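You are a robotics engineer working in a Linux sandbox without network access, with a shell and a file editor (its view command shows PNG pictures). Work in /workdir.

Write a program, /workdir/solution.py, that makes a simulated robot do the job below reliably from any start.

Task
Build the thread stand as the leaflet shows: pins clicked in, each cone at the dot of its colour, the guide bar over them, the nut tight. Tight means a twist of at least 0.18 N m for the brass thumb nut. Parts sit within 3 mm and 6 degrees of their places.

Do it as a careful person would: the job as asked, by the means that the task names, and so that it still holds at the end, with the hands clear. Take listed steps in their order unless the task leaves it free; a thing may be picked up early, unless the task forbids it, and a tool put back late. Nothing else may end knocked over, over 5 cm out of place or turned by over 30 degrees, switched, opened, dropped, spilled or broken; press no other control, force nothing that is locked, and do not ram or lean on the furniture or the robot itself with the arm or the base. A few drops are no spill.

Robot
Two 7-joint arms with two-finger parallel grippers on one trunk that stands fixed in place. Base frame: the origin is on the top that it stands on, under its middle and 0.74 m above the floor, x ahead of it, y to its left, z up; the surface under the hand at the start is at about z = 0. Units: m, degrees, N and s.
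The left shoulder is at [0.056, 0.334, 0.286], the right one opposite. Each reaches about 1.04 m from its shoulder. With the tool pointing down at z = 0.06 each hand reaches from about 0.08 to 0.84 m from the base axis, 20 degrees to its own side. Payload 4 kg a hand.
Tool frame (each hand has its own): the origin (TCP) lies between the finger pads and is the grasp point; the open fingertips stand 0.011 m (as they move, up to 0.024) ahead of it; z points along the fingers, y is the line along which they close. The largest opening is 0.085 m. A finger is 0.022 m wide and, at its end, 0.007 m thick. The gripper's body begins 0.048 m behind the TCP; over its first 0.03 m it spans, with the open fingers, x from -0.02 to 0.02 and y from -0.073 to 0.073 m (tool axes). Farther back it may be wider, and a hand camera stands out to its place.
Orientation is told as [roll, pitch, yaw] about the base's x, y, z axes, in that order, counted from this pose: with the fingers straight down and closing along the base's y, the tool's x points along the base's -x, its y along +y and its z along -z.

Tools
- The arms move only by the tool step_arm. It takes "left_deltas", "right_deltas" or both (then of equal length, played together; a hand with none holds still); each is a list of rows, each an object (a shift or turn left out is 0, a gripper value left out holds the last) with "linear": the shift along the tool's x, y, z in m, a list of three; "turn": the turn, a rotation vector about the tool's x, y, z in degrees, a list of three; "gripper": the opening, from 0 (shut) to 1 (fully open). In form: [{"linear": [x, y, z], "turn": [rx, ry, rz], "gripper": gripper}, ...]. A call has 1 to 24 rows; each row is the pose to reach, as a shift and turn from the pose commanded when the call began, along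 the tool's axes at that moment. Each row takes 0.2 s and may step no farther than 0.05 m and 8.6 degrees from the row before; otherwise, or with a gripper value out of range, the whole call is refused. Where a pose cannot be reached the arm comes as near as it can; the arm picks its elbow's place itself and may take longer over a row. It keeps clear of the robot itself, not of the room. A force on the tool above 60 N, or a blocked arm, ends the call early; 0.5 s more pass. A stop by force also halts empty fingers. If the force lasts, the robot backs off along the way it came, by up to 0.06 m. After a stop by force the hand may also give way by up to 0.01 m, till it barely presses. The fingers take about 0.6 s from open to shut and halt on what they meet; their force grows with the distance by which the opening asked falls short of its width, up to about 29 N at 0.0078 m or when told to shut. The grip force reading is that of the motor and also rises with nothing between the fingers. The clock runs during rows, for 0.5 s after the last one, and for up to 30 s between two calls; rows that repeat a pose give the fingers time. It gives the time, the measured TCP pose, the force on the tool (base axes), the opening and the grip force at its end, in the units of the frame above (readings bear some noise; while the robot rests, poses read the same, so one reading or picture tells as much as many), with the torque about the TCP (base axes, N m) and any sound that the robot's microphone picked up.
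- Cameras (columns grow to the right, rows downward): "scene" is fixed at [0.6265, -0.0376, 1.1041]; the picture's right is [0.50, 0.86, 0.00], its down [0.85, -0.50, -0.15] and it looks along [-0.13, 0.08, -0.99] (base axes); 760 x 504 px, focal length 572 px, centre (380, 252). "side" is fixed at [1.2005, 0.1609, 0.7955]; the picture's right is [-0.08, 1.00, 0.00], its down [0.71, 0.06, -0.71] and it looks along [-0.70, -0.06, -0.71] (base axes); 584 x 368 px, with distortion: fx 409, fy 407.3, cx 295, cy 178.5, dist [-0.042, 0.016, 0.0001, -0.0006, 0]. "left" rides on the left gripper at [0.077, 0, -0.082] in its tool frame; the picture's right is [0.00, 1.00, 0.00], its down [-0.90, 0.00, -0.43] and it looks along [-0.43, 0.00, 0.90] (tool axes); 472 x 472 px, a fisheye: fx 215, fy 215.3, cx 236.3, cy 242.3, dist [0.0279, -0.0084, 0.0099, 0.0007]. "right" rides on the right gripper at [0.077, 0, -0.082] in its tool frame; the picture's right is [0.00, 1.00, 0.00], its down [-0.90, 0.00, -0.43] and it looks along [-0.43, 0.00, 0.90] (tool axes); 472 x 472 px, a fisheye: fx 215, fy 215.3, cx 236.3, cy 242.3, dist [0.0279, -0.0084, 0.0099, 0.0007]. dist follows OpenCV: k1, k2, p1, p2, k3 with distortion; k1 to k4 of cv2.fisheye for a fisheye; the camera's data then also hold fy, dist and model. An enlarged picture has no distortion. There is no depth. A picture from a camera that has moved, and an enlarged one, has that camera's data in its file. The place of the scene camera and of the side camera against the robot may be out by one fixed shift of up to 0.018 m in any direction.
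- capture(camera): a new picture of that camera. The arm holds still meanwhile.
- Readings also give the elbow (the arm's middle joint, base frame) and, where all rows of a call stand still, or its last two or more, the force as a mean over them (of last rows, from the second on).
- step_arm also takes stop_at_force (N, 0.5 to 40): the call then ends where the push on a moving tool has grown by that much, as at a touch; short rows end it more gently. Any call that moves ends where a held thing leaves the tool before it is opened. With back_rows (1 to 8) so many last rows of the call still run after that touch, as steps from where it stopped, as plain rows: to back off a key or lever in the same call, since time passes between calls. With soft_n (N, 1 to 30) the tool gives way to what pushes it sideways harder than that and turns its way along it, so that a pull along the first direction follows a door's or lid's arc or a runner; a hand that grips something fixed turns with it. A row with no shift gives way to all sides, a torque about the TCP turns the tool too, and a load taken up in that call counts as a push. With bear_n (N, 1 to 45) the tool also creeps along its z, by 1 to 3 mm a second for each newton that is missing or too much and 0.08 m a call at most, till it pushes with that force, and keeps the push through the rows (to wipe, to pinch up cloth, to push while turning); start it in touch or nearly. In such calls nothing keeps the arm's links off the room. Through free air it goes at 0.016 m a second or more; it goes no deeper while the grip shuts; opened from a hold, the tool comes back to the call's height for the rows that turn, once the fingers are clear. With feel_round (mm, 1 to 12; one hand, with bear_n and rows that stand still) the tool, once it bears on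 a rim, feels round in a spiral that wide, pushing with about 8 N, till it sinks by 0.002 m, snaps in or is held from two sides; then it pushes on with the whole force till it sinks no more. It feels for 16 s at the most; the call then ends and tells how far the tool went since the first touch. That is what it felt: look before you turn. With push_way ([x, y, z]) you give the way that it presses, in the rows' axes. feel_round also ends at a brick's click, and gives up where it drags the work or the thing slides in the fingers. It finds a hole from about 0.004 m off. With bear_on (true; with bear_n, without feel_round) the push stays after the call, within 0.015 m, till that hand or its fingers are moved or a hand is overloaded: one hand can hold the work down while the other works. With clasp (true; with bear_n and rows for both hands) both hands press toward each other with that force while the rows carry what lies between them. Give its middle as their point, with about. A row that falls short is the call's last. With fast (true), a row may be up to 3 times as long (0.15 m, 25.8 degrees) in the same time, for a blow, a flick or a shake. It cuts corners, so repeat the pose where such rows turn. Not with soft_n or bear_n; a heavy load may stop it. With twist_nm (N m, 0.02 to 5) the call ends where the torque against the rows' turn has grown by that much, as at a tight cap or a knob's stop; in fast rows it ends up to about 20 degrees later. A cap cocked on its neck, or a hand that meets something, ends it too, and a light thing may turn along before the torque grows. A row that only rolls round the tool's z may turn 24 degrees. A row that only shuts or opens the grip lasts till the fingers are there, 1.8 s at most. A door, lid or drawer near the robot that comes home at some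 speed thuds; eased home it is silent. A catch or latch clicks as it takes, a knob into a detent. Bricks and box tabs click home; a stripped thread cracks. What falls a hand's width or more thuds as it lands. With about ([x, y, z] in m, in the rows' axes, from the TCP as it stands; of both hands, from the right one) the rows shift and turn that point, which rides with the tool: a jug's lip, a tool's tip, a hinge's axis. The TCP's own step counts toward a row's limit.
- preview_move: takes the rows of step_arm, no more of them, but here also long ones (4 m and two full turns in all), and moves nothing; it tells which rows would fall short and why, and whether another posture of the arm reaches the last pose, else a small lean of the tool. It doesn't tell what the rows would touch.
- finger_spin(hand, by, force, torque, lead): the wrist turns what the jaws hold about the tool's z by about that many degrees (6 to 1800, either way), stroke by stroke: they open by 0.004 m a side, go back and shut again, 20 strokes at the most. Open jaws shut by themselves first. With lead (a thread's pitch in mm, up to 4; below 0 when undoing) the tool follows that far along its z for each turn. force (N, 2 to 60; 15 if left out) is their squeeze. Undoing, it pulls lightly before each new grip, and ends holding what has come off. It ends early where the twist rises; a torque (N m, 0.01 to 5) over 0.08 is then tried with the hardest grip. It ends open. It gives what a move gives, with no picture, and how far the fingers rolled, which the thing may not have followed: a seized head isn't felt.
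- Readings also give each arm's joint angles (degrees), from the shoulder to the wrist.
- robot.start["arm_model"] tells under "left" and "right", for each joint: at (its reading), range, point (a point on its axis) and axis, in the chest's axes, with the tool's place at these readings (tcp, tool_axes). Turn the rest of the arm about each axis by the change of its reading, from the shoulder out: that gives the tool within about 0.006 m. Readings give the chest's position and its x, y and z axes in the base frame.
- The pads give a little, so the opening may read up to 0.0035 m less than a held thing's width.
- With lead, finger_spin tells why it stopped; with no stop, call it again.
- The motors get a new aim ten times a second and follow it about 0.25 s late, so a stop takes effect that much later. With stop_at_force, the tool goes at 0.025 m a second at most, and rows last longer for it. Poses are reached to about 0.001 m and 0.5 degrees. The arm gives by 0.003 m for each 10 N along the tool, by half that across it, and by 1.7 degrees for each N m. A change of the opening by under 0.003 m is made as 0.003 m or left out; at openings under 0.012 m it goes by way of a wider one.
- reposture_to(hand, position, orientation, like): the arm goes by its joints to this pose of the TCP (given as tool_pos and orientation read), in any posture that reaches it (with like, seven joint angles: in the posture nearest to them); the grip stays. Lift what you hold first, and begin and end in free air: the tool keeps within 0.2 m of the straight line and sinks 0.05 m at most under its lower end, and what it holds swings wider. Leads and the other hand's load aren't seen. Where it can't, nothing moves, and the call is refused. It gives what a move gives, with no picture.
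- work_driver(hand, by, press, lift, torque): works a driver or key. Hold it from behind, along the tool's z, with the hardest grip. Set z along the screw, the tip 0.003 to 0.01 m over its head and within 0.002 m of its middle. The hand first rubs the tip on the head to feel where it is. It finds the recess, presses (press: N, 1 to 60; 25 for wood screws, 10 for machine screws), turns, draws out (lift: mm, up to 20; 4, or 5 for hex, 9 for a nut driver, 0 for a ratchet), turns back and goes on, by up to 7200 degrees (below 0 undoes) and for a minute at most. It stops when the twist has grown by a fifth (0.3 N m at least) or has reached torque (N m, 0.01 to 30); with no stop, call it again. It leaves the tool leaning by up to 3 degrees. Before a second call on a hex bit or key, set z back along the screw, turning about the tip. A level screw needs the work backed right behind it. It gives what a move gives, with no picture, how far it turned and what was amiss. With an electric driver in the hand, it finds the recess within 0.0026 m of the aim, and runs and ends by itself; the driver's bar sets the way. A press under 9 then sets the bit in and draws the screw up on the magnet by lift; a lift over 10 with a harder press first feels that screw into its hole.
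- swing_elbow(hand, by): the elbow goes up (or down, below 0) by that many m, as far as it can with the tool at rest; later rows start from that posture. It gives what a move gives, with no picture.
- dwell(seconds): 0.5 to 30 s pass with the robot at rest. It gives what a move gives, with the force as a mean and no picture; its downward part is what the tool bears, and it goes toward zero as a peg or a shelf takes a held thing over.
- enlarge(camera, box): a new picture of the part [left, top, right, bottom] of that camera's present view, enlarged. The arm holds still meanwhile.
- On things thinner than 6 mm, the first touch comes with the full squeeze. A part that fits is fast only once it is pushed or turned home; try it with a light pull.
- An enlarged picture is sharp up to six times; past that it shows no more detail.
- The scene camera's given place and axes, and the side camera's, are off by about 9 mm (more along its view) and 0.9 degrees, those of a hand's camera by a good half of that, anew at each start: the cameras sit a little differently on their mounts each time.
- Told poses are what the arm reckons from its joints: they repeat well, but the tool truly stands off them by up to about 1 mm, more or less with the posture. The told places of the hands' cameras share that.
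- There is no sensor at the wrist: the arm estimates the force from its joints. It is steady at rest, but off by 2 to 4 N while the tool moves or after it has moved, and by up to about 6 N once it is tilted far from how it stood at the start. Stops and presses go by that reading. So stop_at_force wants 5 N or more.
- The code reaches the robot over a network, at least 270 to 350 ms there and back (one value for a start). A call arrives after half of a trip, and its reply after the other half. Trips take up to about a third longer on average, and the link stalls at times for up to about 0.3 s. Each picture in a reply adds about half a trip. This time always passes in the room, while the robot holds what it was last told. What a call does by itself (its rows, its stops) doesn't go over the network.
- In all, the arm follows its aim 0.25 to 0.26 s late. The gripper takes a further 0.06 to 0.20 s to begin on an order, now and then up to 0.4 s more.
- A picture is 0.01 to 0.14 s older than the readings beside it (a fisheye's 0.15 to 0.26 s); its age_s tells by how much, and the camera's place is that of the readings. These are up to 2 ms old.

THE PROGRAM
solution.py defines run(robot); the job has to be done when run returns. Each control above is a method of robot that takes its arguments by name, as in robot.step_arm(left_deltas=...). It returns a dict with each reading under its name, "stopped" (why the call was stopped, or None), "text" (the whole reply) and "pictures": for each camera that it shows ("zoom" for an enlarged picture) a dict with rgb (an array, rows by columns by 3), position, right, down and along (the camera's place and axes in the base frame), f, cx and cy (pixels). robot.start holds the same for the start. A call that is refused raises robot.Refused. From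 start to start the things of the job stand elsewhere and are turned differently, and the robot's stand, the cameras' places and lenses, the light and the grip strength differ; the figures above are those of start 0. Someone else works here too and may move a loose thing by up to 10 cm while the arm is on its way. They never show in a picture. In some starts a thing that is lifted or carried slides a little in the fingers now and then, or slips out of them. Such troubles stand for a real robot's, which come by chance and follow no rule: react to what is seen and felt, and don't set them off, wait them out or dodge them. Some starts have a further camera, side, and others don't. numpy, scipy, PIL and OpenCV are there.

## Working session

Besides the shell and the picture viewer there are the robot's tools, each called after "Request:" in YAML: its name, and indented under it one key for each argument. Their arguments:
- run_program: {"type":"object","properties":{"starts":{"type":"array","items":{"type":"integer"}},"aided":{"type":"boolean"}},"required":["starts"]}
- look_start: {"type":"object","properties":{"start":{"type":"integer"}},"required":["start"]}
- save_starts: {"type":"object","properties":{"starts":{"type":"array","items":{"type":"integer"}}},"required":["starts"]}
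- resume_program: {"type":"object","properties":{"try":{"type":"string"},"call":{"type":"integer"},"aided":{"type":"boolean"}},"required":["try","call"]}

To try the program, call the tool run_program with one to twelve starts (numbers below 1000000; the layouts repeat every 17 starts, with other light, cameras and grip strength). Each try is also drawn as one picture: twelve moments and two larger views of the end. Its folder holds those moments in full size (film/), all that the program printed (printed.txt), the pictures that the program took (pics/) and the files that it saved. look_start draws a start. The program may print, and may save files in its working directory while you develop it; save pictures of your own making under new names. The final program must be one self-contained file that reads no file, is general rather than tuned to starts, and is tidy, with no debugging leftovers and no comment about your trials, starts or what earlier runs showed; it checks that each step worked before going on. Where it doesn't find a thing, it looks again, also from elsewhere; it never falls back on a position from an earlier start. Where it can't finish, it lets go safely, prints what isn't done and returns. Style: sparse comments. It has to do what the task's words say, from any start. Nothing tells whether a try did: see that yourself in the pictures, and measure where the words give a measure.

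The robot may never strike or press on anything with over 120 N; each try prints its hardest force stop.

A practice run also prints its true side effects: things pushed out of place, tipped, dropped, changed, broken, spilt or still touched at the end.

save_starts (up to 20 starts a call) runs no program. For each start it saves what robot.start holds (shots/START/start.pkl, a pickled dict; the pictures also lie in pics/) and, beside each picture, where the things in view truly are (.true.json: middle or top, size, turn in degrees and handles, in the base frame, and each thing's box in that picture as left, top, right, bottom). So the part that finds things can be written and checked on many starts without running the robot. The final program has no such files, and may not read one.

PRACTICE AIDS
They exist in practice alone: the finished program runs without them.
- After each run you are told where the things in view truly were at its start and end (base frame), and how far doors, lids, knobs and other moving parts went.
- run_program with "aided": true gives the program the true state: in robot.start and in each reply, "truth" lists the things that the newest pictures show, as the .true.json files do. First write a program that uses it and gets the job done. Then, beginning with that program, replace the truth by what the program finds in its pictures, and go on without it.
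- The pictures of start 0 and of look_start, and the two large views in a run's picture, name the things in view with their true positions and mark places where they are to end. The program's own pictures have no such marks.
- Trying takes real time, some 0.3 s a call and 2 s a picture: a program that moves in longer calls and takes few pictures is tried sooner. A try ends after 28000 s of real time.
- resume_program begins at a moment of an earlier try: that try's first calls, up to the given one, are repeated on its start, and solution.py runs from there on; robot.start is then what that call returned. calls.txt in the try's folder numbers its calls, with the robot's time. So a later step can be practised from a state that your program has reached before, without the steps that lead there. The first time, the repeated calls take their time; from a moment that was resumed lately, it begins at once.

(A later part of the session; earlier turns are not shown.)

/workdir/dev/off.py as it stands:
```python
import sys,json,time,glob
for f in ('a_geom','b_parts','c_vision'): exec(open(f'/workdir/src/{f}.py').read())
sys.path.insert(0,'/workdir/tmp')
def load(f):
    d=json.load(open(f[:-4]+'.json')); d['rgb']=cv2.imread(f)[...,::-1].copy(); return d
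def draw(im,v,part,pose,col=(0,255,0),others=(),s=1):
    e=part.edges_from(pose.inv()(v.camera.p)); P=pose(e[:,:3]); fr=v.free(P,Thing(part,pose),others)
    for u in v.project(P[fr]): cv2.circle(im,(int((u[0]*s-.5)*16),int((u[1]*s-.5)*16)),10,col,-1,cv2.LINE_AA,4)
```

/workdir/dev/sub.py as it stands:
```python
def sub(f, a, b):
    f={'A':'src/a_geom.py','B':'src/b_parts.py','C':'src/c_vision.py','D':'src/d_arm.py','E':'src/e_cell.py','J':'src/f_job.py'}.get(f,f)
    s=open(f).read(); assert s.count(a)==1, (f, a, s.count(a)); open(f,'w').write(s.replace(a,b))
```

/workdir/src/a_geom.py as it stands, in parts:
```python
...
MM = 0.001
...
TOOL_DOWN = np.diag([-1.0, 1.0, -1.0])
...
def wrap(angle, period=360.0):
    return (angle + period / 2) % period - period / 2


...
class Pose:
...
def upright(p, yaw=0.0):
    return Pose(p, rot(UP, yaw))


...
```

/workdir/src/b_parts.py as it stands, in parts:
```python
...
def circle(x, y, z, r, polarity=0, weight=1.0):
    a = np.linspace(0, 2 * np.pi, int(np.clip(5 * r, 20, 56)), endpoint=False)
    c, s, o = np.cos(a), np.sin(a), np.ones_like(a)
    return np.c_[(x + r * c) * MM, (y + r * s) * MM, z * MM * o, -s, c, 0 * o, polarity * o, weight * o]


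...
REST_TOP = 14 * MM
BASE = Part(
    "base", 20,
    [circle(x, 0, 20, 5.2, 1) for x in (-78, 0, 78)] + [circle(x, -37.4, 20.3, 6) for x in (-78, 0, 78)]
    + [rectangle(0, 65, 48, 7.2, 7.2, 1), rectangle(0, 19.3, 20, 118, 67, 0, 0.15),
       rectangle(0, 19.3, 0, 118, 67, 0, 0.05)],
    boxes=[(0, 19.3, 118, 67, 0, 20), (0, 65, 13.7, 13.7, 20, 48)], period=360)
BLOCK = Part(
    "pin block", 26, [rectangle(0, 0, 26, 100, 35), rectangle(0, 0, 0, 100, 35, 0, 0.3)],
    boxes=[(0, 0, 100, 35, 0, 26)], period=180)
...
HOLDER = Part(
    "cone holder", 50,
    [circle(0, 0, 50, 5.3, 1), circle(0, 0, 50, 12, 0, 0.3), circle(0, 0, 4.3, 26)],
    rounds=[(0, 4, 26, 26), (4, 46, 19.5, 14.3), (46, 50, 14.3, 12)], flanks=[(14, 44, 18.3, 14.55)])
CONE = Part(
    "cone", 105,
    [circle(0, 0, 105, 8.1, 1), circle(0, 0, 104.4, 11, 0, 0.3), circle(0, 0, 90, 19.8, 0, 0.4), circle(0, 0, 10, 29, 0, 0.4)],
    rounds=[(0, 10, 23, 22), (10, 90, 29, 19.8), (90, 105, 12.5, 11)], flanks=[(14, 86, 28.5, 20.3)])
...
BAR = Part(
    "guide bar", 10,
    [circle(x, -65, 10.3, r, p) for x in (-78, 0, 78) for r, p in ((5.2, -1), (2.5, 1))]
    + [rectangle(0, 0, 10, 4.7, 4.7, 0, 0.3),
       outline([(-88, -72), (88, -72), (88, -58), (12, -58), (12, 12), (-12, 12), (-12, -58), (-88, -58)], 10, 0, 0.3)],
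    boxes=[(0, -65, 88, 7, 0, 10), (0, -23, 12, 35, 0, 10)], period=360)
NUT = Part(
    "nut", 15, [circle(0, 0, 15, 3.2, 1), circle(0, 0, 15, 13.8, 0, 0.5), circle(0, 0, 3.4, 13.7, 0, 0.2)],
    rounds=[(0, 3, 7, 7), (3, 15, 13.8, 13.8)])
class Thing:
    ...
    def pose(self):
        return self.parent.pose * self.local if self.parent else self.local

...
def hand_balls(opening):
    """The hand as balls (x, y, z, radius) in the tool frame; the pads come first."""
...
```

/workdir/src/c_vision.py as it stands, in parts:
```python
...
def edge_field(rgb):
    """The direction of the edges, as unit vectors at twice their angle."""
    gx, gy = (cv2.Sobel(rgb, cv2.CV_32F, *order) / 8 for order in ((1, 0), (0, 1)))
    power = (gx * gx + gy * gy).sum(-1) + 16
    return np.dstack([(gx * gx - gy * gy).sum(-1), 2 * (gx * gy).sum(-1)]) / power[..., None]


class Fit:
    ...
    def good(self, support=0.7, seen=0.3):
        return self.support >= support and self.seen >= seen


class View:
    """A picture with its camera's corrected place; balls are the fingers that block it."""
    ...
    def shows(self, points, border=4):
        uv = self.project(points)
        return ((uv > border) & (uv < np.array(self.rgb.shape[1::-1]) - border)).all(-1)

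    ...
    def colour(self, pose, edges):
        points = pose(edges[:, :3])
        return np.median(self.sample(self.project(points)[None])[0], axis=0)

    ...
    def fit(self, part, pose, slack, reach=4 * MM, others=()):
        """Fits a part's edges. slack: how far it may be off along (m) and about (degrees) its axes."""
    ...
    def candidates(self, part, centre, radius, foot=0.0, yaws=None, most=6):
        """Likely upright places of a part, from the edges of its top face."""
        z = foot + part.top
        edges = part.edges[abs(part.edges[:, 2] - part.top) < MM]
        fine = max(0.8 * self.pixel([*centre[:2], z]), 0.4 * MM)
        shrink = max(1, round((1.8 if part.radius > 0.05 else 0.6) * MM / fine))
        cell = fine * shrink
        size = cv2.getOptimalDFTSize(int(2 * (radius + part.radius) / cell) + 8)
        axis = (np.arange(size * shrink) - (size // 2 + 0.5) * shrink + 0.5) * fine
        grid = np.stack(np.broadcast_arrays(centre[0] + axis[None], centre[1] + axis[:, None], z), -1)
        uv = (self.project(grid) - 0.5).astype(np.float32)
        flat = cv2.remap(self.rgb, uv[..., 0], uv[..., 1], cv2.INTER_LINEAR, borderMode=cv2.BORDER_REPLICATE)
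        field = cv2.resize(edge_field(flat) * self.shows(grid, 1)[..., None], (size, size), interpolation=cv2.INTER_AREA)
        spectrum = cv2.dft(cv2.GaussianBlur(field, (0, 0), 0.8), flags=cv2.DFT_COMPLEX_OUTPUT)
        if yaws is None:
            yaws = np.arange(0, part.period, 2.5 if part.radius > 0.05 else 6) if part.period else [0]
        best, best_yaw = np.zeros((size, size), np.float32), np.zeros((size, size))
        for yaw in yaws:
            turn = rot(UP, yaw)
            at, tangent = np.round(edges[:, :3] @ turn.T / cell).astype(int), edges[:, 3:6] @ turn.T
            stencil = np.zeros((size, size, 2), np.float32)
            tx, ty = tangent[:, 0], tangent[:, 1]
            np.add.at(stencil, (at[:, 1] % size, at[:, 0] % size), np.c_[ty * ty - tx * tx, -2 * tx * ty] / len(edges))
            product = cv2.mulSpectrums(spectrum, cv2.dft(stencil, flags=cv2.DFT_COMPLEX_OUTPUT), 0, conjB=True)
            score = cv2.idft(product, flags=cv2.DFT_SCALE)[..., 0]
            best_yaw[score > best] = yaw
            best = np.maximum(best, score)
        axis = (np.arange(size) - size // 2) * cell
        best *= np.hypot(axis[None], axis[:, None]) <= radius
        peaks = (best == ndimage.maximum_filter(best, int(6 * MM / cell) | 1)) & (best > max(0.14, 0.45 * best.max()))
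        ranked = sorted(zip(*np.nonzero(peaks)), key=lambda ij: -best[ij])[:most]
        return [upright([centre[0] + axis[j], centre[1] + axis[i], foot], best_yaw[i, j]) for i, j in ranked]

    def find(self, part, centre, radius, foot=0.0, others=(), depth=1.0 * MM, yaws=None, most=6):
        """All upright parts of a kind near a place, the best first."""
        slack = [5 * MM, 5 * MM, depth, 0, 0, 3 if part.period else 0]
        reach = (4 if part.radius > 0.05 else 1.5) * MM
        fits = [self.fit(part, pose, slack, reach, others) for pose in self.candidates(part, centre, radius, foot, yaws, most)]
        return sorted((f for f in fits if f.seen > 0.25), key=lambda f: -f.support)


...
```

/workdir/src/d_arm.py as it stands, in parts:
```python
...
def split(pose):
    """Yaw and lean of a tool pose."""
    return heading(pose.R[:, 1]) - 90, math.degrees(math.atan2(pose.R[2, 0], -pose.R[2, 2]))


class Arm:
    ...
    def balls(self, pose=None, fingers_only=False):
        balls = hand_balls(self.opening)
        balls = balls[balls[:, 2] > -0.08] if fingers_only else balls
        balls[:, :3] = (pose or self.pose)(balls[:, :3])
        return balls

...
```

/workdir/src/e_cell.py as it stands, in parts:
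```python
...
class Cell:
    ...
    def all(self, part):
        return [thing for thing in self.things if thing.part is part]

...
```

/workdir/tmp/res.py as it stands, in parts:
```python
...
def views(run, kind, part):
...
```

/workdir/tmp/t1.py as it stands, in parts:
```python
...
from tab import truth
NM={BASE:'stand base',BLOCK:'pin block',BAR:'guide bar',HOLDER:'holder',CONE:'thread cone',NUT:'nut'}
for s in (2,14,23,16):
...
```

View /workdir/tmp/m.png

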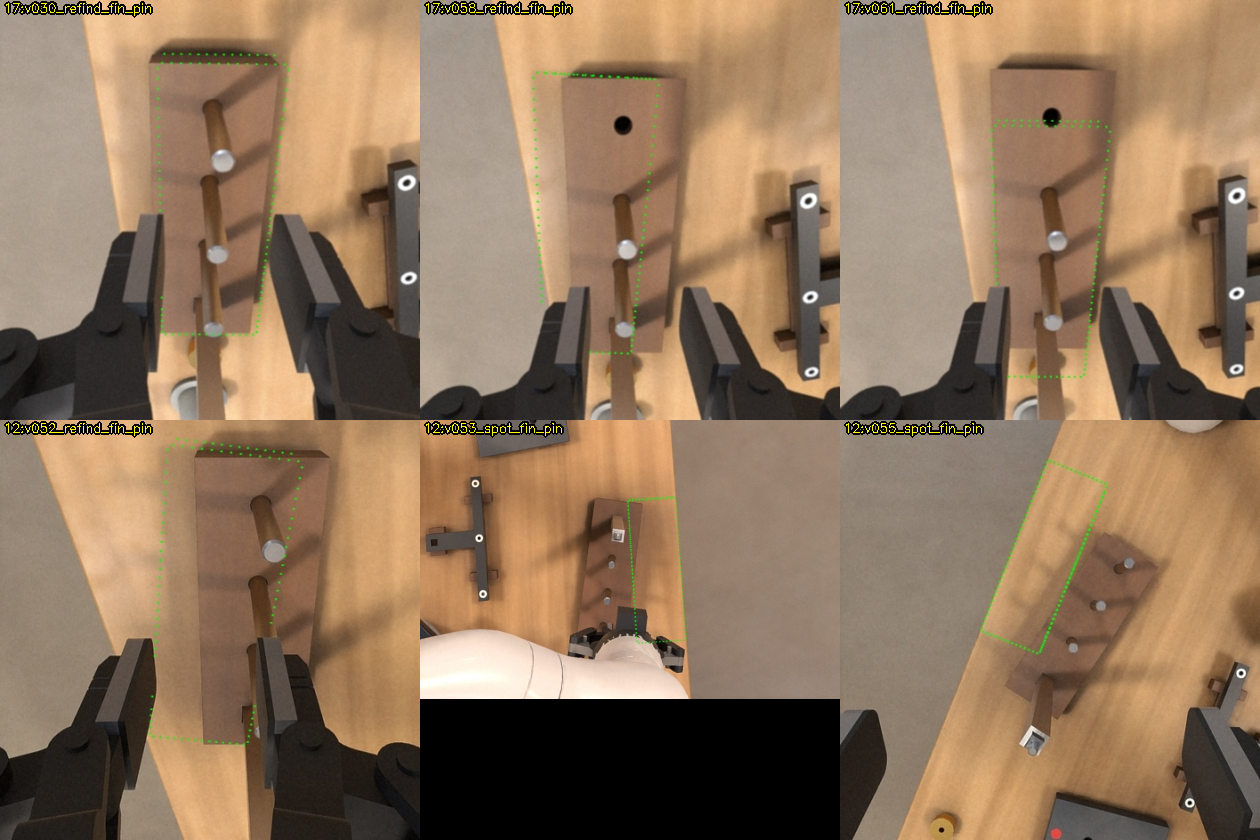

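```bash
cd /workdir && cat > dev/data.py <<'E'
exec(open('/workdir/dev/off.py').read())
import re,os
np.set_printoptions(precision=2, suppress=True, linewidth=200)
def run_views(run):
    """call number -> (picture file, correction)"""
    log=open(f'/workdir/runs/{run}/log.txt').read()
    cal=[(int(m[1]),np.r_[np.array(m[2].split(),float)*MM,np.radians(np.array(m[3].split(),float))]) for m in re.finditer(r'(\d+) \d+s +calibrated \[(.*?)\] \[(.*?)\]',log)]
    nums=[int(re.findall(r'\d+',l)[0]) for l in open(f'/workdir/runs/{run}/calls.txt') if 'enlarge' in l]
    cams=['scene' if 'scene' in l else 'right' if 'right' in l else 'left' for l in open(f'/workdir/runs/{run}/calls.txt') if 'enlarge' in l]
    pics=sorted(glob.glob(f'/workdir/runs/{run}/pics/*_zoom.png'))
    return log,{n:(p,np.zeros(6) if c=='scene' else cal[min(len(cal)-1,c=='right')][1],c) for n,p,c in zip(nums,pics,cams)}
def truth(start):
    return json.load(open(f'/workdir/shots/{start}/pics/000_scene.true.json'))['things']
def mkview(entry):
    p,corr,c=entry; v=View(load(p),corr)
    return v
E
cat > tmp/blk.py <<'E'
exec(open('/workdir/dev/data.py').read())
if len(sys.argv)>1: exec(open(sys.argv[1]).read())
bad=0;n=0;t0=time.process_time()
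for d in sorted(glob.glob('runs/023_*')):
    run=d[5:]; s=int(run.split('start')[1]); log,V=run_views(run)
    tb=[t for t in truth(s) if t['name']=='pin block']
    if not tb: continue
    tb=tb[0]; T=upright([*tb['centre'][:2],0],tb['yaw'])
    calls=sorted({int(m[1]) for m in re.finditer(r'(\d+) \d+s +(refind|spot) find pin block',log)})
    out=[]
    for c in calls:
        v=mkview(V[c]); scene=V[c][2]=='scene'
        if not v.shows(T(BLOCK.balls[:,:3]),-20).all(): continue
        near='refind' in re.search(rf'\n{c} \d+s +(\w+) find pin block',log)[1]
        if near: fits=v.find(BLOCK,T.p+[0.008,-0.006,0],0.035,0,[],yaws=T.yaw+1.2+np.arange(-7.5,8,2.5),most=4)
        else: fits=v.find(BLOCK,T.p+[0.03,0.02,0],0.2,0,[],0.01,most=8)
        f=fits[0]; e=np.linalg.norm(f.pose.p[:2]-T.p[:2])/MM; ey=wrap(f.pose.yaw-T.yaw,180)
        ok=e<(40 if scene else 2.5) and abs(ey)<3 and f.support>(0.72 if not near else 0.5); n+=1; bad+=not ok
        out.append(f"{c}{'s' if scene else 'n' if near else 'h'}:{e:.0f}/{f.support:.2f}{'' if ok else '!!'}")
    print(s,*out)
print(bad,n,time.process_time()-t0)
E
python3 tmp/blk.py
```

```text
10 5h:22/0.90!! 31n:1/0.81 53n:1/0.82 76n:2/0.92 232n:2/0.96
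11 5h:43/0.93!! 32n:1/0.81 58n:1/0.77 83n:1/0.89
12 5h:21/0.79!! 30h:1/0.87 52n:1/0.81 53h:21/0.67!! 55h:123/0.59!! 59h:22/0.86!! 81h:1/0.84 85n:0/0.82 108n:0/0.81 130n:1/0.83 275n:3/0.79!!
13 5h:12/0.87!! 31n:0/0.82 56n:1/0.81 94n:1/0.87 279n:1/0.92
15 4h:2/0.87 30n:1/0.79 53n:1/0.86 75n:2/0.87 228n:2/0.90
17 5h:24/0.81!! 30n:5/0.52!! 31h:24/0.73!! 33n:5/0.56!! 34h:25/0.74!! 36n:5/0.56!! 58n:7/0.35!! 59h:24/0.77!! 61n:4/0.35!! 62h:24/0.78!! 64n:2/0.46!! 88n:2/0.76 242n:2/0.76
18 5h:22/0.83!! 32n:1/0.85 63n:1/0.82 91n:1/0.83 268n:1/0.91
19 4h:18/0.90!! 5h:18/0.89!! 27h:2/0.91 49n:1/0.75 50h:18/0.91!! 52h:2/0.94 54n:1/0.83 81n:1/0.84 104n:10/0.69!! 262n:2/0.83
20 4h:33/0.83!! 5h:34/0.77!! 30n:1/0.83 52n:1/0.83 76n:1/0.85
21 4h:40/0.83!! 5h:42/0.82!! 32n:1/0.70 59n:1/0.83 81n:4/0.88!! 293n:1/0.88
29 69 21.244574014999998
```

```bash
cd /workdir && python3 - <<'E'
s=open('dev/data.py').read()
a=s.index("    cams=["); b=s.index("def truth")
s=s[:a]+'''    pics=sorted(glob.glob(f'/workdir/runs/{run}/pics/*_zoom.png'))
    moves=[(int(m[1]),m[2],Pose(eval(m[3]),Rotation.from_euler('xyz',eval(m[4]),degrees=True).as_matrix()@TOOL_DOWN),float(m[5])) for m in re.finditer(r'  c (\\d+) \\S+ (.) .*?(\\[[-\\d., e]+\\]) (\\[[-\\d., e]+\\]) F .*? o (\\S+)',log)]
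    out={}
    for n,p in zip(nums,pics):
        if json.load(open(p[:-4]+'.json'))['position'][2]>0.9: out[n]=(p,np.zeros(6),'scene',None,0); continue
        _,h,tool,o=[m for m in moves if m[0]<n][-1]
        out[n]=(p,cal[min(len(cal)-1,h=='r')][1],h,tool,o)
    return log,out
'''+s[b:s.index("def mkview")]+'''def mkview(entry):
    p,corr,c,tool,o=entry; balls=()
    if tool:
        balls=hand_balls(min(o,0.085)); balls=balls[balls[:,2]>-0.08]; balls[:,:3]=tool(balls[:,:3])
    v=View(load(p),corr,balls); v.tool=tool
    return v
'''
open('dev/data.py','w').write(s)
E
python3 tmp/blk.py
```

```text
10 4s:18/0.91 5s:18/0.90 31n:1/0.91 53n:1/0.90 76n:2/0.92 232n:2/0.96
11 5s:33/0.93 32n:1/0.92 58n:1/0.85 83n:1/0.92
12 5s:45/0.46!! 30h:1/0.87 52n:1/0.98 53s:26/0.67!! 55h:123/0.59!! 59s:151/0.48!! 81h:1/0.84 85n:0/0.95 108n:0/0.88 130n:1/0.85 275n:3/0.79!!
13 5s:10/0.86 31n:0/0.91 56n:1/0.90 94n:1/0.90 279n:1/0.92
15 4s:2/0.82 30n:1/0.91 53n:1/0.93 75n:2/0.89 228n:2/0.90
17 5s:24/0.81 30n:5/0.55!! 31s:23/0.77 33n:5/0.58!! 34s:23/0.79 36n:5/0.61!! 58n:21/0.34!! 59s:24/0.79 61n:4/0.33!! 62s:24/0.79 64n:2/0.48!! 88n:2/0.76 242n:2/0.76
18 5s:19/0.83 32n:1/0.90 63n:1/0.88 91n:1/0.83 268n:1/0.91
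19 4s:26/0.90 5s:26/0.89 27h:2/0.91 49n:1/0.94 50s:26/0.90 52h:2/0.94 54n:1/0.95 81n:1/0.90 104n:10/0.69!! 262n:2/0.83
20 4s:17/0.89 5s:16/0.84 30n:1/0.92 52n:1/0.92 76n:1/0.88
21 4s:23/0.82 5s:25/0.83 32n:1/0.85 59n:1/0.90 81n:4/0.88!! 293n:1/0.88
13 70 23.77248237
```

```bash
cd /workdir && python3 - <<'E'
exec(open('dev/sub.py').read())
sub('C','''        spectrum = cv2.dft(cv2.GaussianBlur(field, (0, 0), 0.8), flags=cv2.DFT_COMPLEX_OUTPUT)''','''        spectrum = cv2.dft(cv2.GaussianBlur(field, (0, 0), 0.8) - cv2.GaussianBlur(field, (0, 0), 4), flags=cv2.DFT_COMPLEX_OUTPUT)''')
sub('C','max(0.14, 0.45 * best.max())','max(0.07, 0.45 * best.max())')
E
python3 tmp/blk.py; python3 - <<'E'
exec(open('/workdir/dev/data.py').read())
log,V=run_views('023_start17'); tb=[t for t in truth(17) if t['name']=='pin block'][0]; T=upright([*tb['centre'][:2],0],tb['yaw'])
ims=[]
for c in (30,58,61):
    v=mkview(V[c]); im=v.picture['rgb'][...,::-1].copy(); draw(im,v,BLOCK,T); ims.append(im)
    f=v.fit(BLOCK,T,[5*MM,5*MM,MM,0,0,3],2*MM); print(f.support,(f.pose.p-T.p)/MM,f.pose.yaw-T.yaw)
cv2.imwrite('/workdir/tmp/m.png',np.hstack(ims))
E
```

```text
10 4s:18/0.91 5s:18/0.90 31n:1/0.91 53n:1/0.90 76n:2/0.92 232n:2/0.96
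11 5s:33/0.93 32n:1/0.92 58n:1/0.85 83n:1/0.92
12 5s:142/0.47!! 30h:125/0.56!! 52n:1/0.98 53s:46/0.44!! 55h:86/0.57!! 59s:122/0.47!! 81h:1/0.84 85n:0/0.95 108n:0/0.88 130n:3/0.75!! 275n:3/0.79!!
13 5s:10/0.86 31n:0/0.91 56n:1/0.90 94n:1/0.90 279n:1/0.92
15 4s:2/0.82 30n:1/0.91 53n:1/0.93 75n:2/0.89 228n:2/0.90
17 5s:24/0.81 30n:5/0.55!! 31s:23/0.77 33n:5/0.58!! 34s:23/0.79 36n:5/0.61!! 58n:1/0.89 59s:24/0.79 61n:22/0.37!! 62s:24/0.79 64n:22/0.45!! 88n:2/0.76 242n:2/0.76
18 5s:19/0.83 32n:1/0.90 63n:1/0.88 91n:1/0.83 268n:1/0.91
19 4s:26/0.90 5s:26/0.89 27h:2/0.91 49n:1/0.94 50s:26/0.90 52h:2/0.94 54n:1/0.95 81n:1/0.90 104n:19/0.64!! 262n:2/0.83
20 4s:17/0.89 5s:17/0.77 30n:1/0.92 52n:1/0.92 76n:1/0.88
21 4s:23/0.82 5s:25/0.83 32n:1/0.85 59n:1/0.90 81n:4/0.88!! 293n:1/0.88
14 70 23.940313020999998
0.8159144893111641 [-0.56 -0.07 -0.78] 0.26390116523721474
0.8858093126385811 [-0.39 -0.32 -0.32] 0.1903913913133266
0.8275862068965517 [-0.09 -0.38  0.01] 0.12765598968218939
```

View /workdir/tmp/m.png

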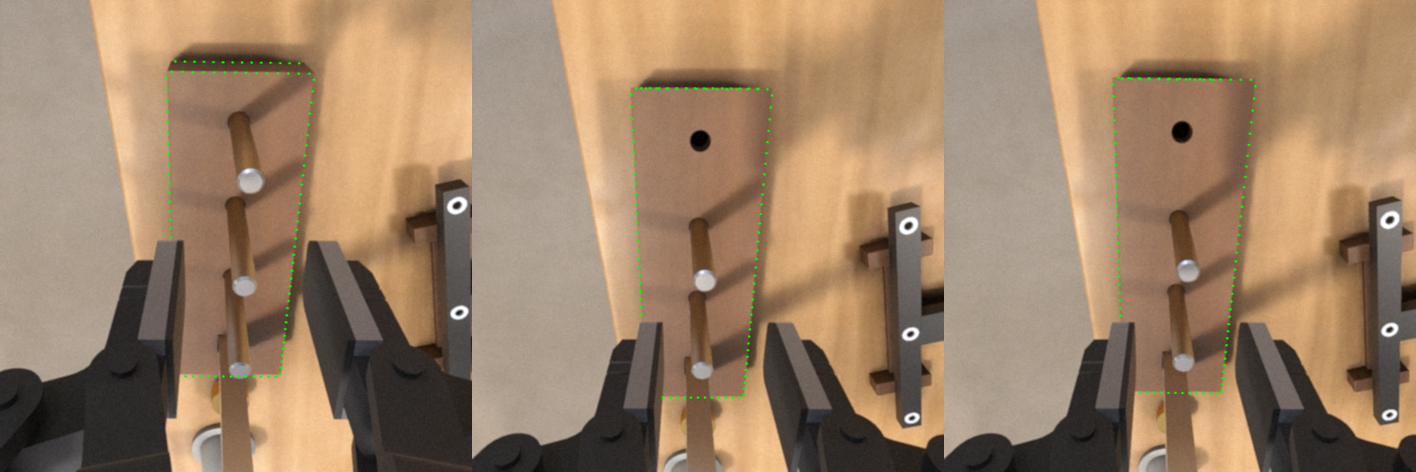

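```bash
cd /workdir && cat > tmp/cand.py <<'E'
exec(open('/workdir/dev/data.py').read())
NAMES={'pin block':BLOCK,'thread stand base':BASE,'thread guide bar':BAR,'brass thumb nut':NUT,'cone holder':HOLDER}
import pickle
def cases():
    out=[]
    for d in sorted(glob.glob('runs/023_*')):
        run=d[5:]; s=int(run.split('start')[1]); log,V=run_views(run); tr=truth(s)
        things=[(NAMES.get(t['name'],CONE if 'cone' in t['name'] else None),upright([*t['centre'][:2],REST_TOP if 'bar' in t['name'] else 0],t['yaw'])) for t in tr]
        things=[(p,T*Pose([0,-0.0193,0]) if p is BASE else T*Pose([0,0.03,0]) if p is BAR else T) for p,T in things if p]
        first=int(re.search(r'(\d+) \d+s == mount',log)[1])
        for c,e in V.items():
            m=re.search(rf'\n{c} \d+s +(\w+) find (\w+ ?\w*) ',log)
            if not m: continue
            for p,T in things:
                if (c<=first and e[2]=='scene') or (p is BLOCK and m[2]=='pin block'): out.append((s,c,e,p,T,m[1]=='refind'))
    return out
def field_a(c):
    def f(rgb):
        gx, gy = (cv2.Sobel(rgb, cv2.CV_32F, *order) / 8 for order in ((1, 0), (0, 1)))
        power = (gx * gx + gy * gy).sum(-1) + c
        return np.dstack([(gx * gx - gy * gy).sum(-1), 2 * (gx * gy).sum(-1)]) / power[..., None]
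    return f
def field_r(c,sg):
    def f(rgb):
        gx, gy = (cv2.Sobel(rgb, cv2.CV_32F, *order) / 8 for order in ((1, 0), (0, 1)))
        power = (gx * gx + gy * gy).sum(-1); size=np.sqrt(power)
        ridge=np.maximum(size-cv2.GaussianBlur(size,(0,0),sg),0)
        return np.dstack([(gx * gx - gy * gy).sum(-1), 2 * (gx * gy).sum(-1)]) * (ridge/(ridge+c)/(power+1))[..., None]
    return f
C=cases(); views={}
for name in sys.argv[1:]:
    edge_field=eval(name); res={}; t0=time.process_time(); miss=[]
    for s,c,e,p,T,near in C:
        v=views.get((s,c)) or views.setdefault((s,c),mkview(e))
        if not v.shows(T(p.balls[:,:3]),8 if not near else -20).all(): continue
        if near: cs=v.candidates(p,T.p+[0.008,-0.006,0],0.035,T.p[2],T.yaw+1.2+np.arange(-7.5,8,2.5),8)
        else: cs=v.candidates(p,T.p+[0.03,0.02,0],0.25,T.p[2],None,8)
        tol=45*MM if e[2]=='scene' else 4*MM
        if e[2]=='scene':
            key=(s,c,p.name,tuple(T.p)); 
        r=[i for i,x in enumerate(cs) if np.linalg.norm((x.p-T.p)[:2])<tol and (not p.period or abs(wrap(x.yaw-T.yaw,p.period))<3)]
        r=r[0] if r else 9
        res.setdefault(p.name+('n' if near else ''),[]).append(r)
        if r==9: miss.append((s,c,p.name[:4]))
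    print(name,{k:(len(r),sum(x==0 for x in r),sum(x==9 for x in r),round(np.mean(r),2)) for k,r in res.items()},round(time.process_time()-t0),miss)
E
timeout 570 python3 tmp/cand.py 'field_a(16)' 'field_a(100)' 'field_r(1.5,3)' 'field_r(3,3)' 'field_r(6,4)'
```

```text
field_a(16) {'base': (15, 15, 0, np.float64(0.0)), 'cone holder': (61, 45, 0, np.float64(0.34)), 'cone': (77, 29, 0, np.float64(0.92)), 'guide bar': (12, 12, 0, np.float64(0.0)), 'nut': (21, 21, 0, np.float64(0.0)), 'pin block': (24, 13, 6, np.float64(2.88)), 'pin blockn': (44, 37, 6, np.float64(1.25))} 74 [(12, 5, 'pin '), (12, 30, 'pin '), (12, 53, 'pin '), (12, 55, 'pin '), (12, 59, 'pin '), (17, 30, 'pin '), (17, 33, 'pin '), (17, 36, 'pin '), (17, 61, 'pin '), (17, 64, 'pin '), (21, 5, 'pin '), (21, 81, 'pin ')]
field_a(100) {'base': (15, 15, 0, np.float64(0.0)), 'cone holder': (61, 47, 0, np.float64(0.26)), 'cone': (77, 34, 0, np.float64(0.88)), 'guide bar': (12, 12, 0, np.float64(0.0)), 'nut': (21, 21, 0, np.float64(0.0)), 'pin block': (24, 10, 12, np.float64(4.96)), 'pin blockn': (44, 36, 5, np.float64(1.23))} 69 [(12, 5, 'pin '), (12, 30, 'pin '), (12, 53, 'pin '), (12, 55, 'pin '), (12, 59, 'pin '), (12, 81, 'pin '), (17, 30, 'pin '), (17, 31, 'pin '), (17, 34, 'pin '), (17, 58, 'pin '), (17, 59, 'pin '), (17, 61, 'pin '), (17, 62, 'pin '), (17, 64, 'pin '), (19, 27, 'pin '), (21, 5, 'pin '), (21, 81, 'pin ')]
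field_r(1.5,3) {'base': (15, 15, 0, np.float64(0.0)), 'cone holder': (61, 47, 0, np.float64(0.28)), 'cone': (77, 32, 0, np.float64(0.79)), 'guide bar': (12, 12, 0, np.float64(0.0)), 'nut': (21, 21, 0, np.float64(0.0)), 'pin block': (24, 12, 6, np.float64(2.71)), 'pin blockn': (44, 42, 1, np.float64(0.23))} 71 [(12, 5, 'pin '), (12, 55, 'pin '), (12, 59, 'pin '), (12, 81, 'pin '), (17, 34, 'pin '), (21, 5, 'pin '), (21, 81, 'pin ')]
field_r(3,3) {'base': (15, 15, 0, np.float64(0.0)), 'cone holder': (61, 46, 0, np.float64(0.28)), 'cone': (77, 32, 0, np.float64(0.78)), 'guide bar': (12, 12, 0, np.float64(0.0)), 'nut': (21, 21, 0, np.float64(0.0)), 'pin block': (24, 12, 8, np.float64(3.21)), 'pin blockn': (44, 41, 1, np.float64(0.25))} 68 [(12, 5, 'pin '), (12, 30, 'pin '), (12, 55, 'pin '), (12, 59, 'pin '), (12, 81, 'pin '), (17, 31, 'pin '), (17, 34, 'pin '), (21, 5, 'pin '), (21, 81, 'pin ')]
field_r(6,4) {'base': (15, 15, 0, np.float64(0.0)), 'cone holder': (61, 46, 0, np.float64(0.28)), 'cone': (77, 32, 0, np.float64(0.79)), 'guide bar': (12, 12, 0, np.float64(0.0)), 'nut': (21, 21, 0, np.float64(0.0)), 'pin block': (24, 11, 8, np.float64(4.12)), 'pin blockn': (44, 35, 9, np.float64(1.84))} 71 [(12, 5, 'pin '), (12, 30, 'pin '), (12, 52, 'pin '), (12, 55, 'pin '), (12, 59, 'pin '), (12, 81, 'pin '), (17, 30, 'pin '), (17, 31, 'pin '), (17, 33, 'pin '), (17, 34, 'pin '), (17, 36, 'pin '), (17, 58, 'pin '), (17, 61, 'pin '), (17, 64, 'pin '), (17, 88, 'pin '), (21, 5, 'pin '), (21, 81, 'pin ')]
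```

```bash
cd /workdir && cat > tmp/cand2.py <<'E'
src=open('/workdir/tmp/cand.py').read()
exec(src[:src.index('C=cases()')])
C=[c for c in cases() if c[3] in (BLOCK,)]; views={}
code=open('src/c_vision.py').read()
for name,cell,b1,b2,step in eval(sys.argv[1]):
    c2=code.replace('1.8 if part.radius',f'{cell} if part.radius').replace('(0, 0), 0.8) -',f'(0, 0), {b1}) -').replace('(0, 0), 4), flags',f'(0, 0), {b2}), flags').replace('2.5 if part.radius > 0.05 else 6',f'{step} if part.radius > 0.05 else 6').replace('max(0.07,','max(0.02,')
    exec(c2); views={}
    edge_field=eval(name); res={}; t0=time.process_time(); miss=[]
    for s,c,e,p,T,near in C:
        v=views.get((s,c)) or views.setdefault((s,c),mkview(e))
        if not v.shows(T(p.balls[:,:3]),8 if not near else -20).all(): continue
        if near: cs=v.candidates(p,T.p+[0.008,-0.006,0],0.035,T.p[2],T.yaw+step/2+np.arange(-7.5,8,step),8)
        else: cs=v.candidates(p,T.p+[0.03,0.02,0],0.25,T.p[2],None,8)
        tol=45*MM if e[2]=='scene' else 4*MM
        r=[i for i,x in enumerate(cs) if np.linalg.norm((x.p-T.p)[:2])<tol and (not p.period or abs(wrap(x.yaw-T.yaw,p.period))<3)]
        r=r[0] if r else 9
        res.setdefault(p.name+('n' if near else ''),[]).append(r)
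        if r==9: miss.append((s,c))
    print(name,cell,b1,b2,step,{k:(len(r),sum(x==0 for x in r),sum(x==9 for x in r),float(round(np.mean(r),2))) for k,r in res.items()},round(time.process_time()-t0),miss)
E
timeout 570 python3 tmp/cand2.py "[(f,*p) for f in ('field_a(16)','field_r(1.5,3)','field_r(0.8,2)') for p in ((1.8,0.8,4,1.25),(2.6,0.8,4,2.5),(2.6,0.8,4,1.5),(1.8,1.2,6,1.5))]"
```

```text
field_a(16) 1.8 0.8 4 1.25 {'pin block': (24, 17, 2, 1.38), 'pin blockn': (44, 39, 2, 0.55)} 24 [(12, 53), (12, 55), (17, 58), (17, 61)]
field_a(16) 2.6 0.8 4 2.5 {'pin block': (24, 12, 6, 3.08), 'pin blockn': (44, 35, 4, 0.95)} 13 [(12, 5), (12, 53), (12, 55), (12, 59), (12, 81), (17, 58), (17, 61), (17, 64), (19, 49), (21, 5)]
field_a(16) 2.6 0.8 4 1.5 {'pin block': (24, 16, 4, 2.25), 'pin blockn': (44, 36, 4, 0.93)} 14 [(12, 5), (12, 53), (12, 55), (12, 59), (17, 58), (17, 61), (17, 64), (21, 81)]
field_a(16) 1.8 1.2 6 1.5 {'pin block': (24, 14, 6, 2.58), 'pin blockn': (44, 39, 1, 0.32)} 24 [(12, 5), (12, 30), (12, 53), (12, 55), (12, 59), (17, 58), (21, 5)]
field_r(1.5,3) 1.8 0.8 4 1.25 {'pin block': (24, 19, 1, 0.83), 'pin blockn': (44, 44, 0, 0.0)} 23 [(17, 34)]
field_r(1.5,3) 2.6 0.8 4 2.5 {'pin block': (24, 15, 3, 1.62), 'pin blockn': (44, 43, 0, 0.02)} 10 [(12, 53), (12, 55), (21, 5)]
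field_r(1.5,3) 2.6 0.8 4 1.5 {'pin block': (24, 19, 1, 0.88), 'pin blockn': (44, 42, 1, 0.23)} 12 [(12, 55), (17, 64)]
field_r(1.5,3) 1.8 1.2 6 1.5 {'pin block': (24, 21, 1, 0.46), 'pin blockn': (44, 43, 0, 0.02)} 16 [(12, 55)]
field_r(0.8,2) 1.8 0.8 4 1.25 {'pin block': (24, 20, 1, 0.71), 'pin blockn': (44, 44, 0, 0.0)} 18 [(17, 34)]
field_r(0.8,2) 2.6 0.8 4 2.5 {'pin block': (24, 18, 2, 1.21), 'pin blockn': (44, 43, 0, 0.02)} 10 [(12, 55), (21, 5)]
field_r(0.8,2) 2.6 0.8 4 1.5 {'pin block': (24, 20, 0, 0.5), 'pin blockn': (44, 43, 1, 0.2)} 13 [(17, 64)]
field_r(0.8,2) 1.8 1.2 6 1.5 {'pin block': (24, 22, 0, 0.29), 'pin blockn': (44, 43, 0, 0.02)} 19 []
```

```bash
cd /workdir && python3 - <<'E'
exec(open('dev/sub.py').read())
sub('C','''    """The direction of the edges, as unit vectors at twice their angle."""
    gx, gy = (cv2.Sobel(rgb, cv2.CV_32F, *order) / 8 for order in ((1, 0), (0, 1)))
    power = (gx * gx + gy * gy).sum(-1) + 16
    return np.dstack([(gx * gx - gy * gy).sum(-1), 2 * (gx * gy).sum(-1)]) / power[..., None]''','''    """The direction of the sharp edges, as vectors at twice their angle."""
    gx, gy = (cv2.Sobel(rgb, cv2.CV_32F, *order) / 8 for order in ((1, 0), (0, 1)))
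    power = (gx * gx + gy * gy).sum(-1)
    ridge = np.maximum(np.sqrt(power) - cv2.GaussianBlur(np.sqrt(power), (0, 0), 2), 0)
    weight = ridge / (ridge + 0.8) / (power + 1)
    return np.dstack([(gx * gx - gy * gy).sum(-1), 2 * (gx * gy).sum(-1)]) * weight[..., None]''')
sub('C','(0, 0), 0.8) - cv2.GaussianBlur(field, (0, 0), 4)','(0, 0), 1.1) - cv2.GaussianBlur(field, (0, 0), 6)')
sub('C','2.5 if part.radius > 0.05 else 6','1.5 if part.radius > 0.05 else 6')
sub('C','max(0.07,','max(0.025,')
E
timeout 500 python3 tmp/cand.py edge_field; python3 - <<'E'
exec(open('/workdir/dev/data.py').read())
import collections
print(collections.Counter(t['name'] for s in range(37) for t in truth(s)))
S={}
for d in sorted(glob.glob('runs/023_*')):
    run=d[5:]; s=int(run.split('start')[1]); log,V=run_views(run); tr=[t for t in truth(s) if 'thread cone' in t['name']]
    first=int(re.search(r'(\d+) \d+s == mount \w+ cone',log+'999 0s == mount x cone')[1])
    for c,e in V.items():
        if not (e[2]=='scene' and c<10 or re.search(rf'\n{c} \d+s +refind find cone \[',log)): continue
        v=mkview(e)
        for t in tr:
            T=upright([*t['centre'][:2],0])
            if not v.shows(T(CONE.balls[:,:3])).all(): continue
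            fs=v.find(CONE,T.p,0.045 if e[2]=='scene' else 0.01,0,[],3*MM,most=3)
            if fs and fs[0].good(0.72,0.35):
                a,n=v.colour(fs[0].pose,circle(0,0,91,16.5)),v.colour(fs[0].pose,circle(0,0,105,9.6))
                S.setdefault((t['name'].split()[0],e[2]=='scene'),[]).append(np.r_[a/n,n])
for k,x in sorted(S.items()):
    x=np.array(x); print(k,len(x),'min',x.min(0),'max',x.max(0),'b-r',(x[:,2]-x[:,0]).min().round(2),(x[:,2]-x[:,0]).max().round(2),'hue',((x[:,1]-x[:,2])/(x[:,0]-x[:,2])).min().round(2),((x[:,1]-x[:,2])/(x[:,0]-x[:,2])).max().round(2))
E
```

```text
edge_field {'base': (15, 15, 0, np.float64(0.0)), 'cone holder': (61, 46, 0, np.float64(0.33)), 'cone': (77, 34, 0, np.float64(0.79)), 'guide bar': (12, 12, 0, np.float64(0.0)), 'nut': (21, 21, 0, np.float64(0.0)), 'pin block': (24, 21, 0, np.float64(0.33)), 'pin blockn': (44, 43, 0, np.float64(0.02))} 77 []
Counter({'cone holder': 111, 'spool pin': 111, 'thread stand base': 37, 'red thread cone': 37, 'yellow thread cone': 37, 'blue thread cone': 37, 'square mast': 37, 'thread guide bar': 37, 'brass thumb nut': 37, 'pin block': 37, 'black thread cone': 35, 'thread stand leaflet': 28, 'wooden rest': 11})
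('black', False) 2 min [  0.37   0.36   0.38 236.12 219.35 189.28] max [  0.38   0.37   0.39 242.59 225.35 195.06] b-r 0.02 0.02 hue 1.25 1.36
('black', True) 21 min [  0.26   0.25   0.26 193.67 231.51 212.38] max [  0.44   0.42   0.42 253.58 253.2  253.32] b-r -0.03 0.12 hue -2.32 2015.62
('blue', False) 7 min [  0.28   0.43   0.77 222.94 204.29 180.25] max [  0.38   0.54   0.89 254.35 246.96 233.08] b-r 0.47 0.56 hue 0.68 0.72
('blue', True) 24 min [  0.26   0.38   0.66 191.27 230.25 208.36] max [  0.45   0.62   0.99 253.3  253.63 254.26] b-r 0.36 0.72 hue 0.65 0.75
('red', False) 9 min [  0.81   0.31   0.29 223.89 208.16 187.67] max [  0.99   0.36   0.36 254.92 254.83 254.67] b-r -0.68 -0.51 hue 0.0 0.08
('red', True) 12 min [  0.75   0.28   0.27 197.85 234.46 218.69] max [  1.     0.46   0.52 253.77 252.81 253.3 ] b-r -0.62 -0.34 hue -0.19 0.04
('yellow', False) 8 min [  0.89   0.72   0.25 214.81 200.28 174.91] max [  1.     0.9    0.47 254.84 254.51 254.11] b-r -0.67 -0.51 hue 0.73 0.81
('yellow', True) 17 min [  0.89   0.71   0.26 193.65 228.3  202.39] max [  1.01   0.98   0.6  253.94 254.09 247.04] b-r -0.7 -0.37 hue 0.66 1.01
```

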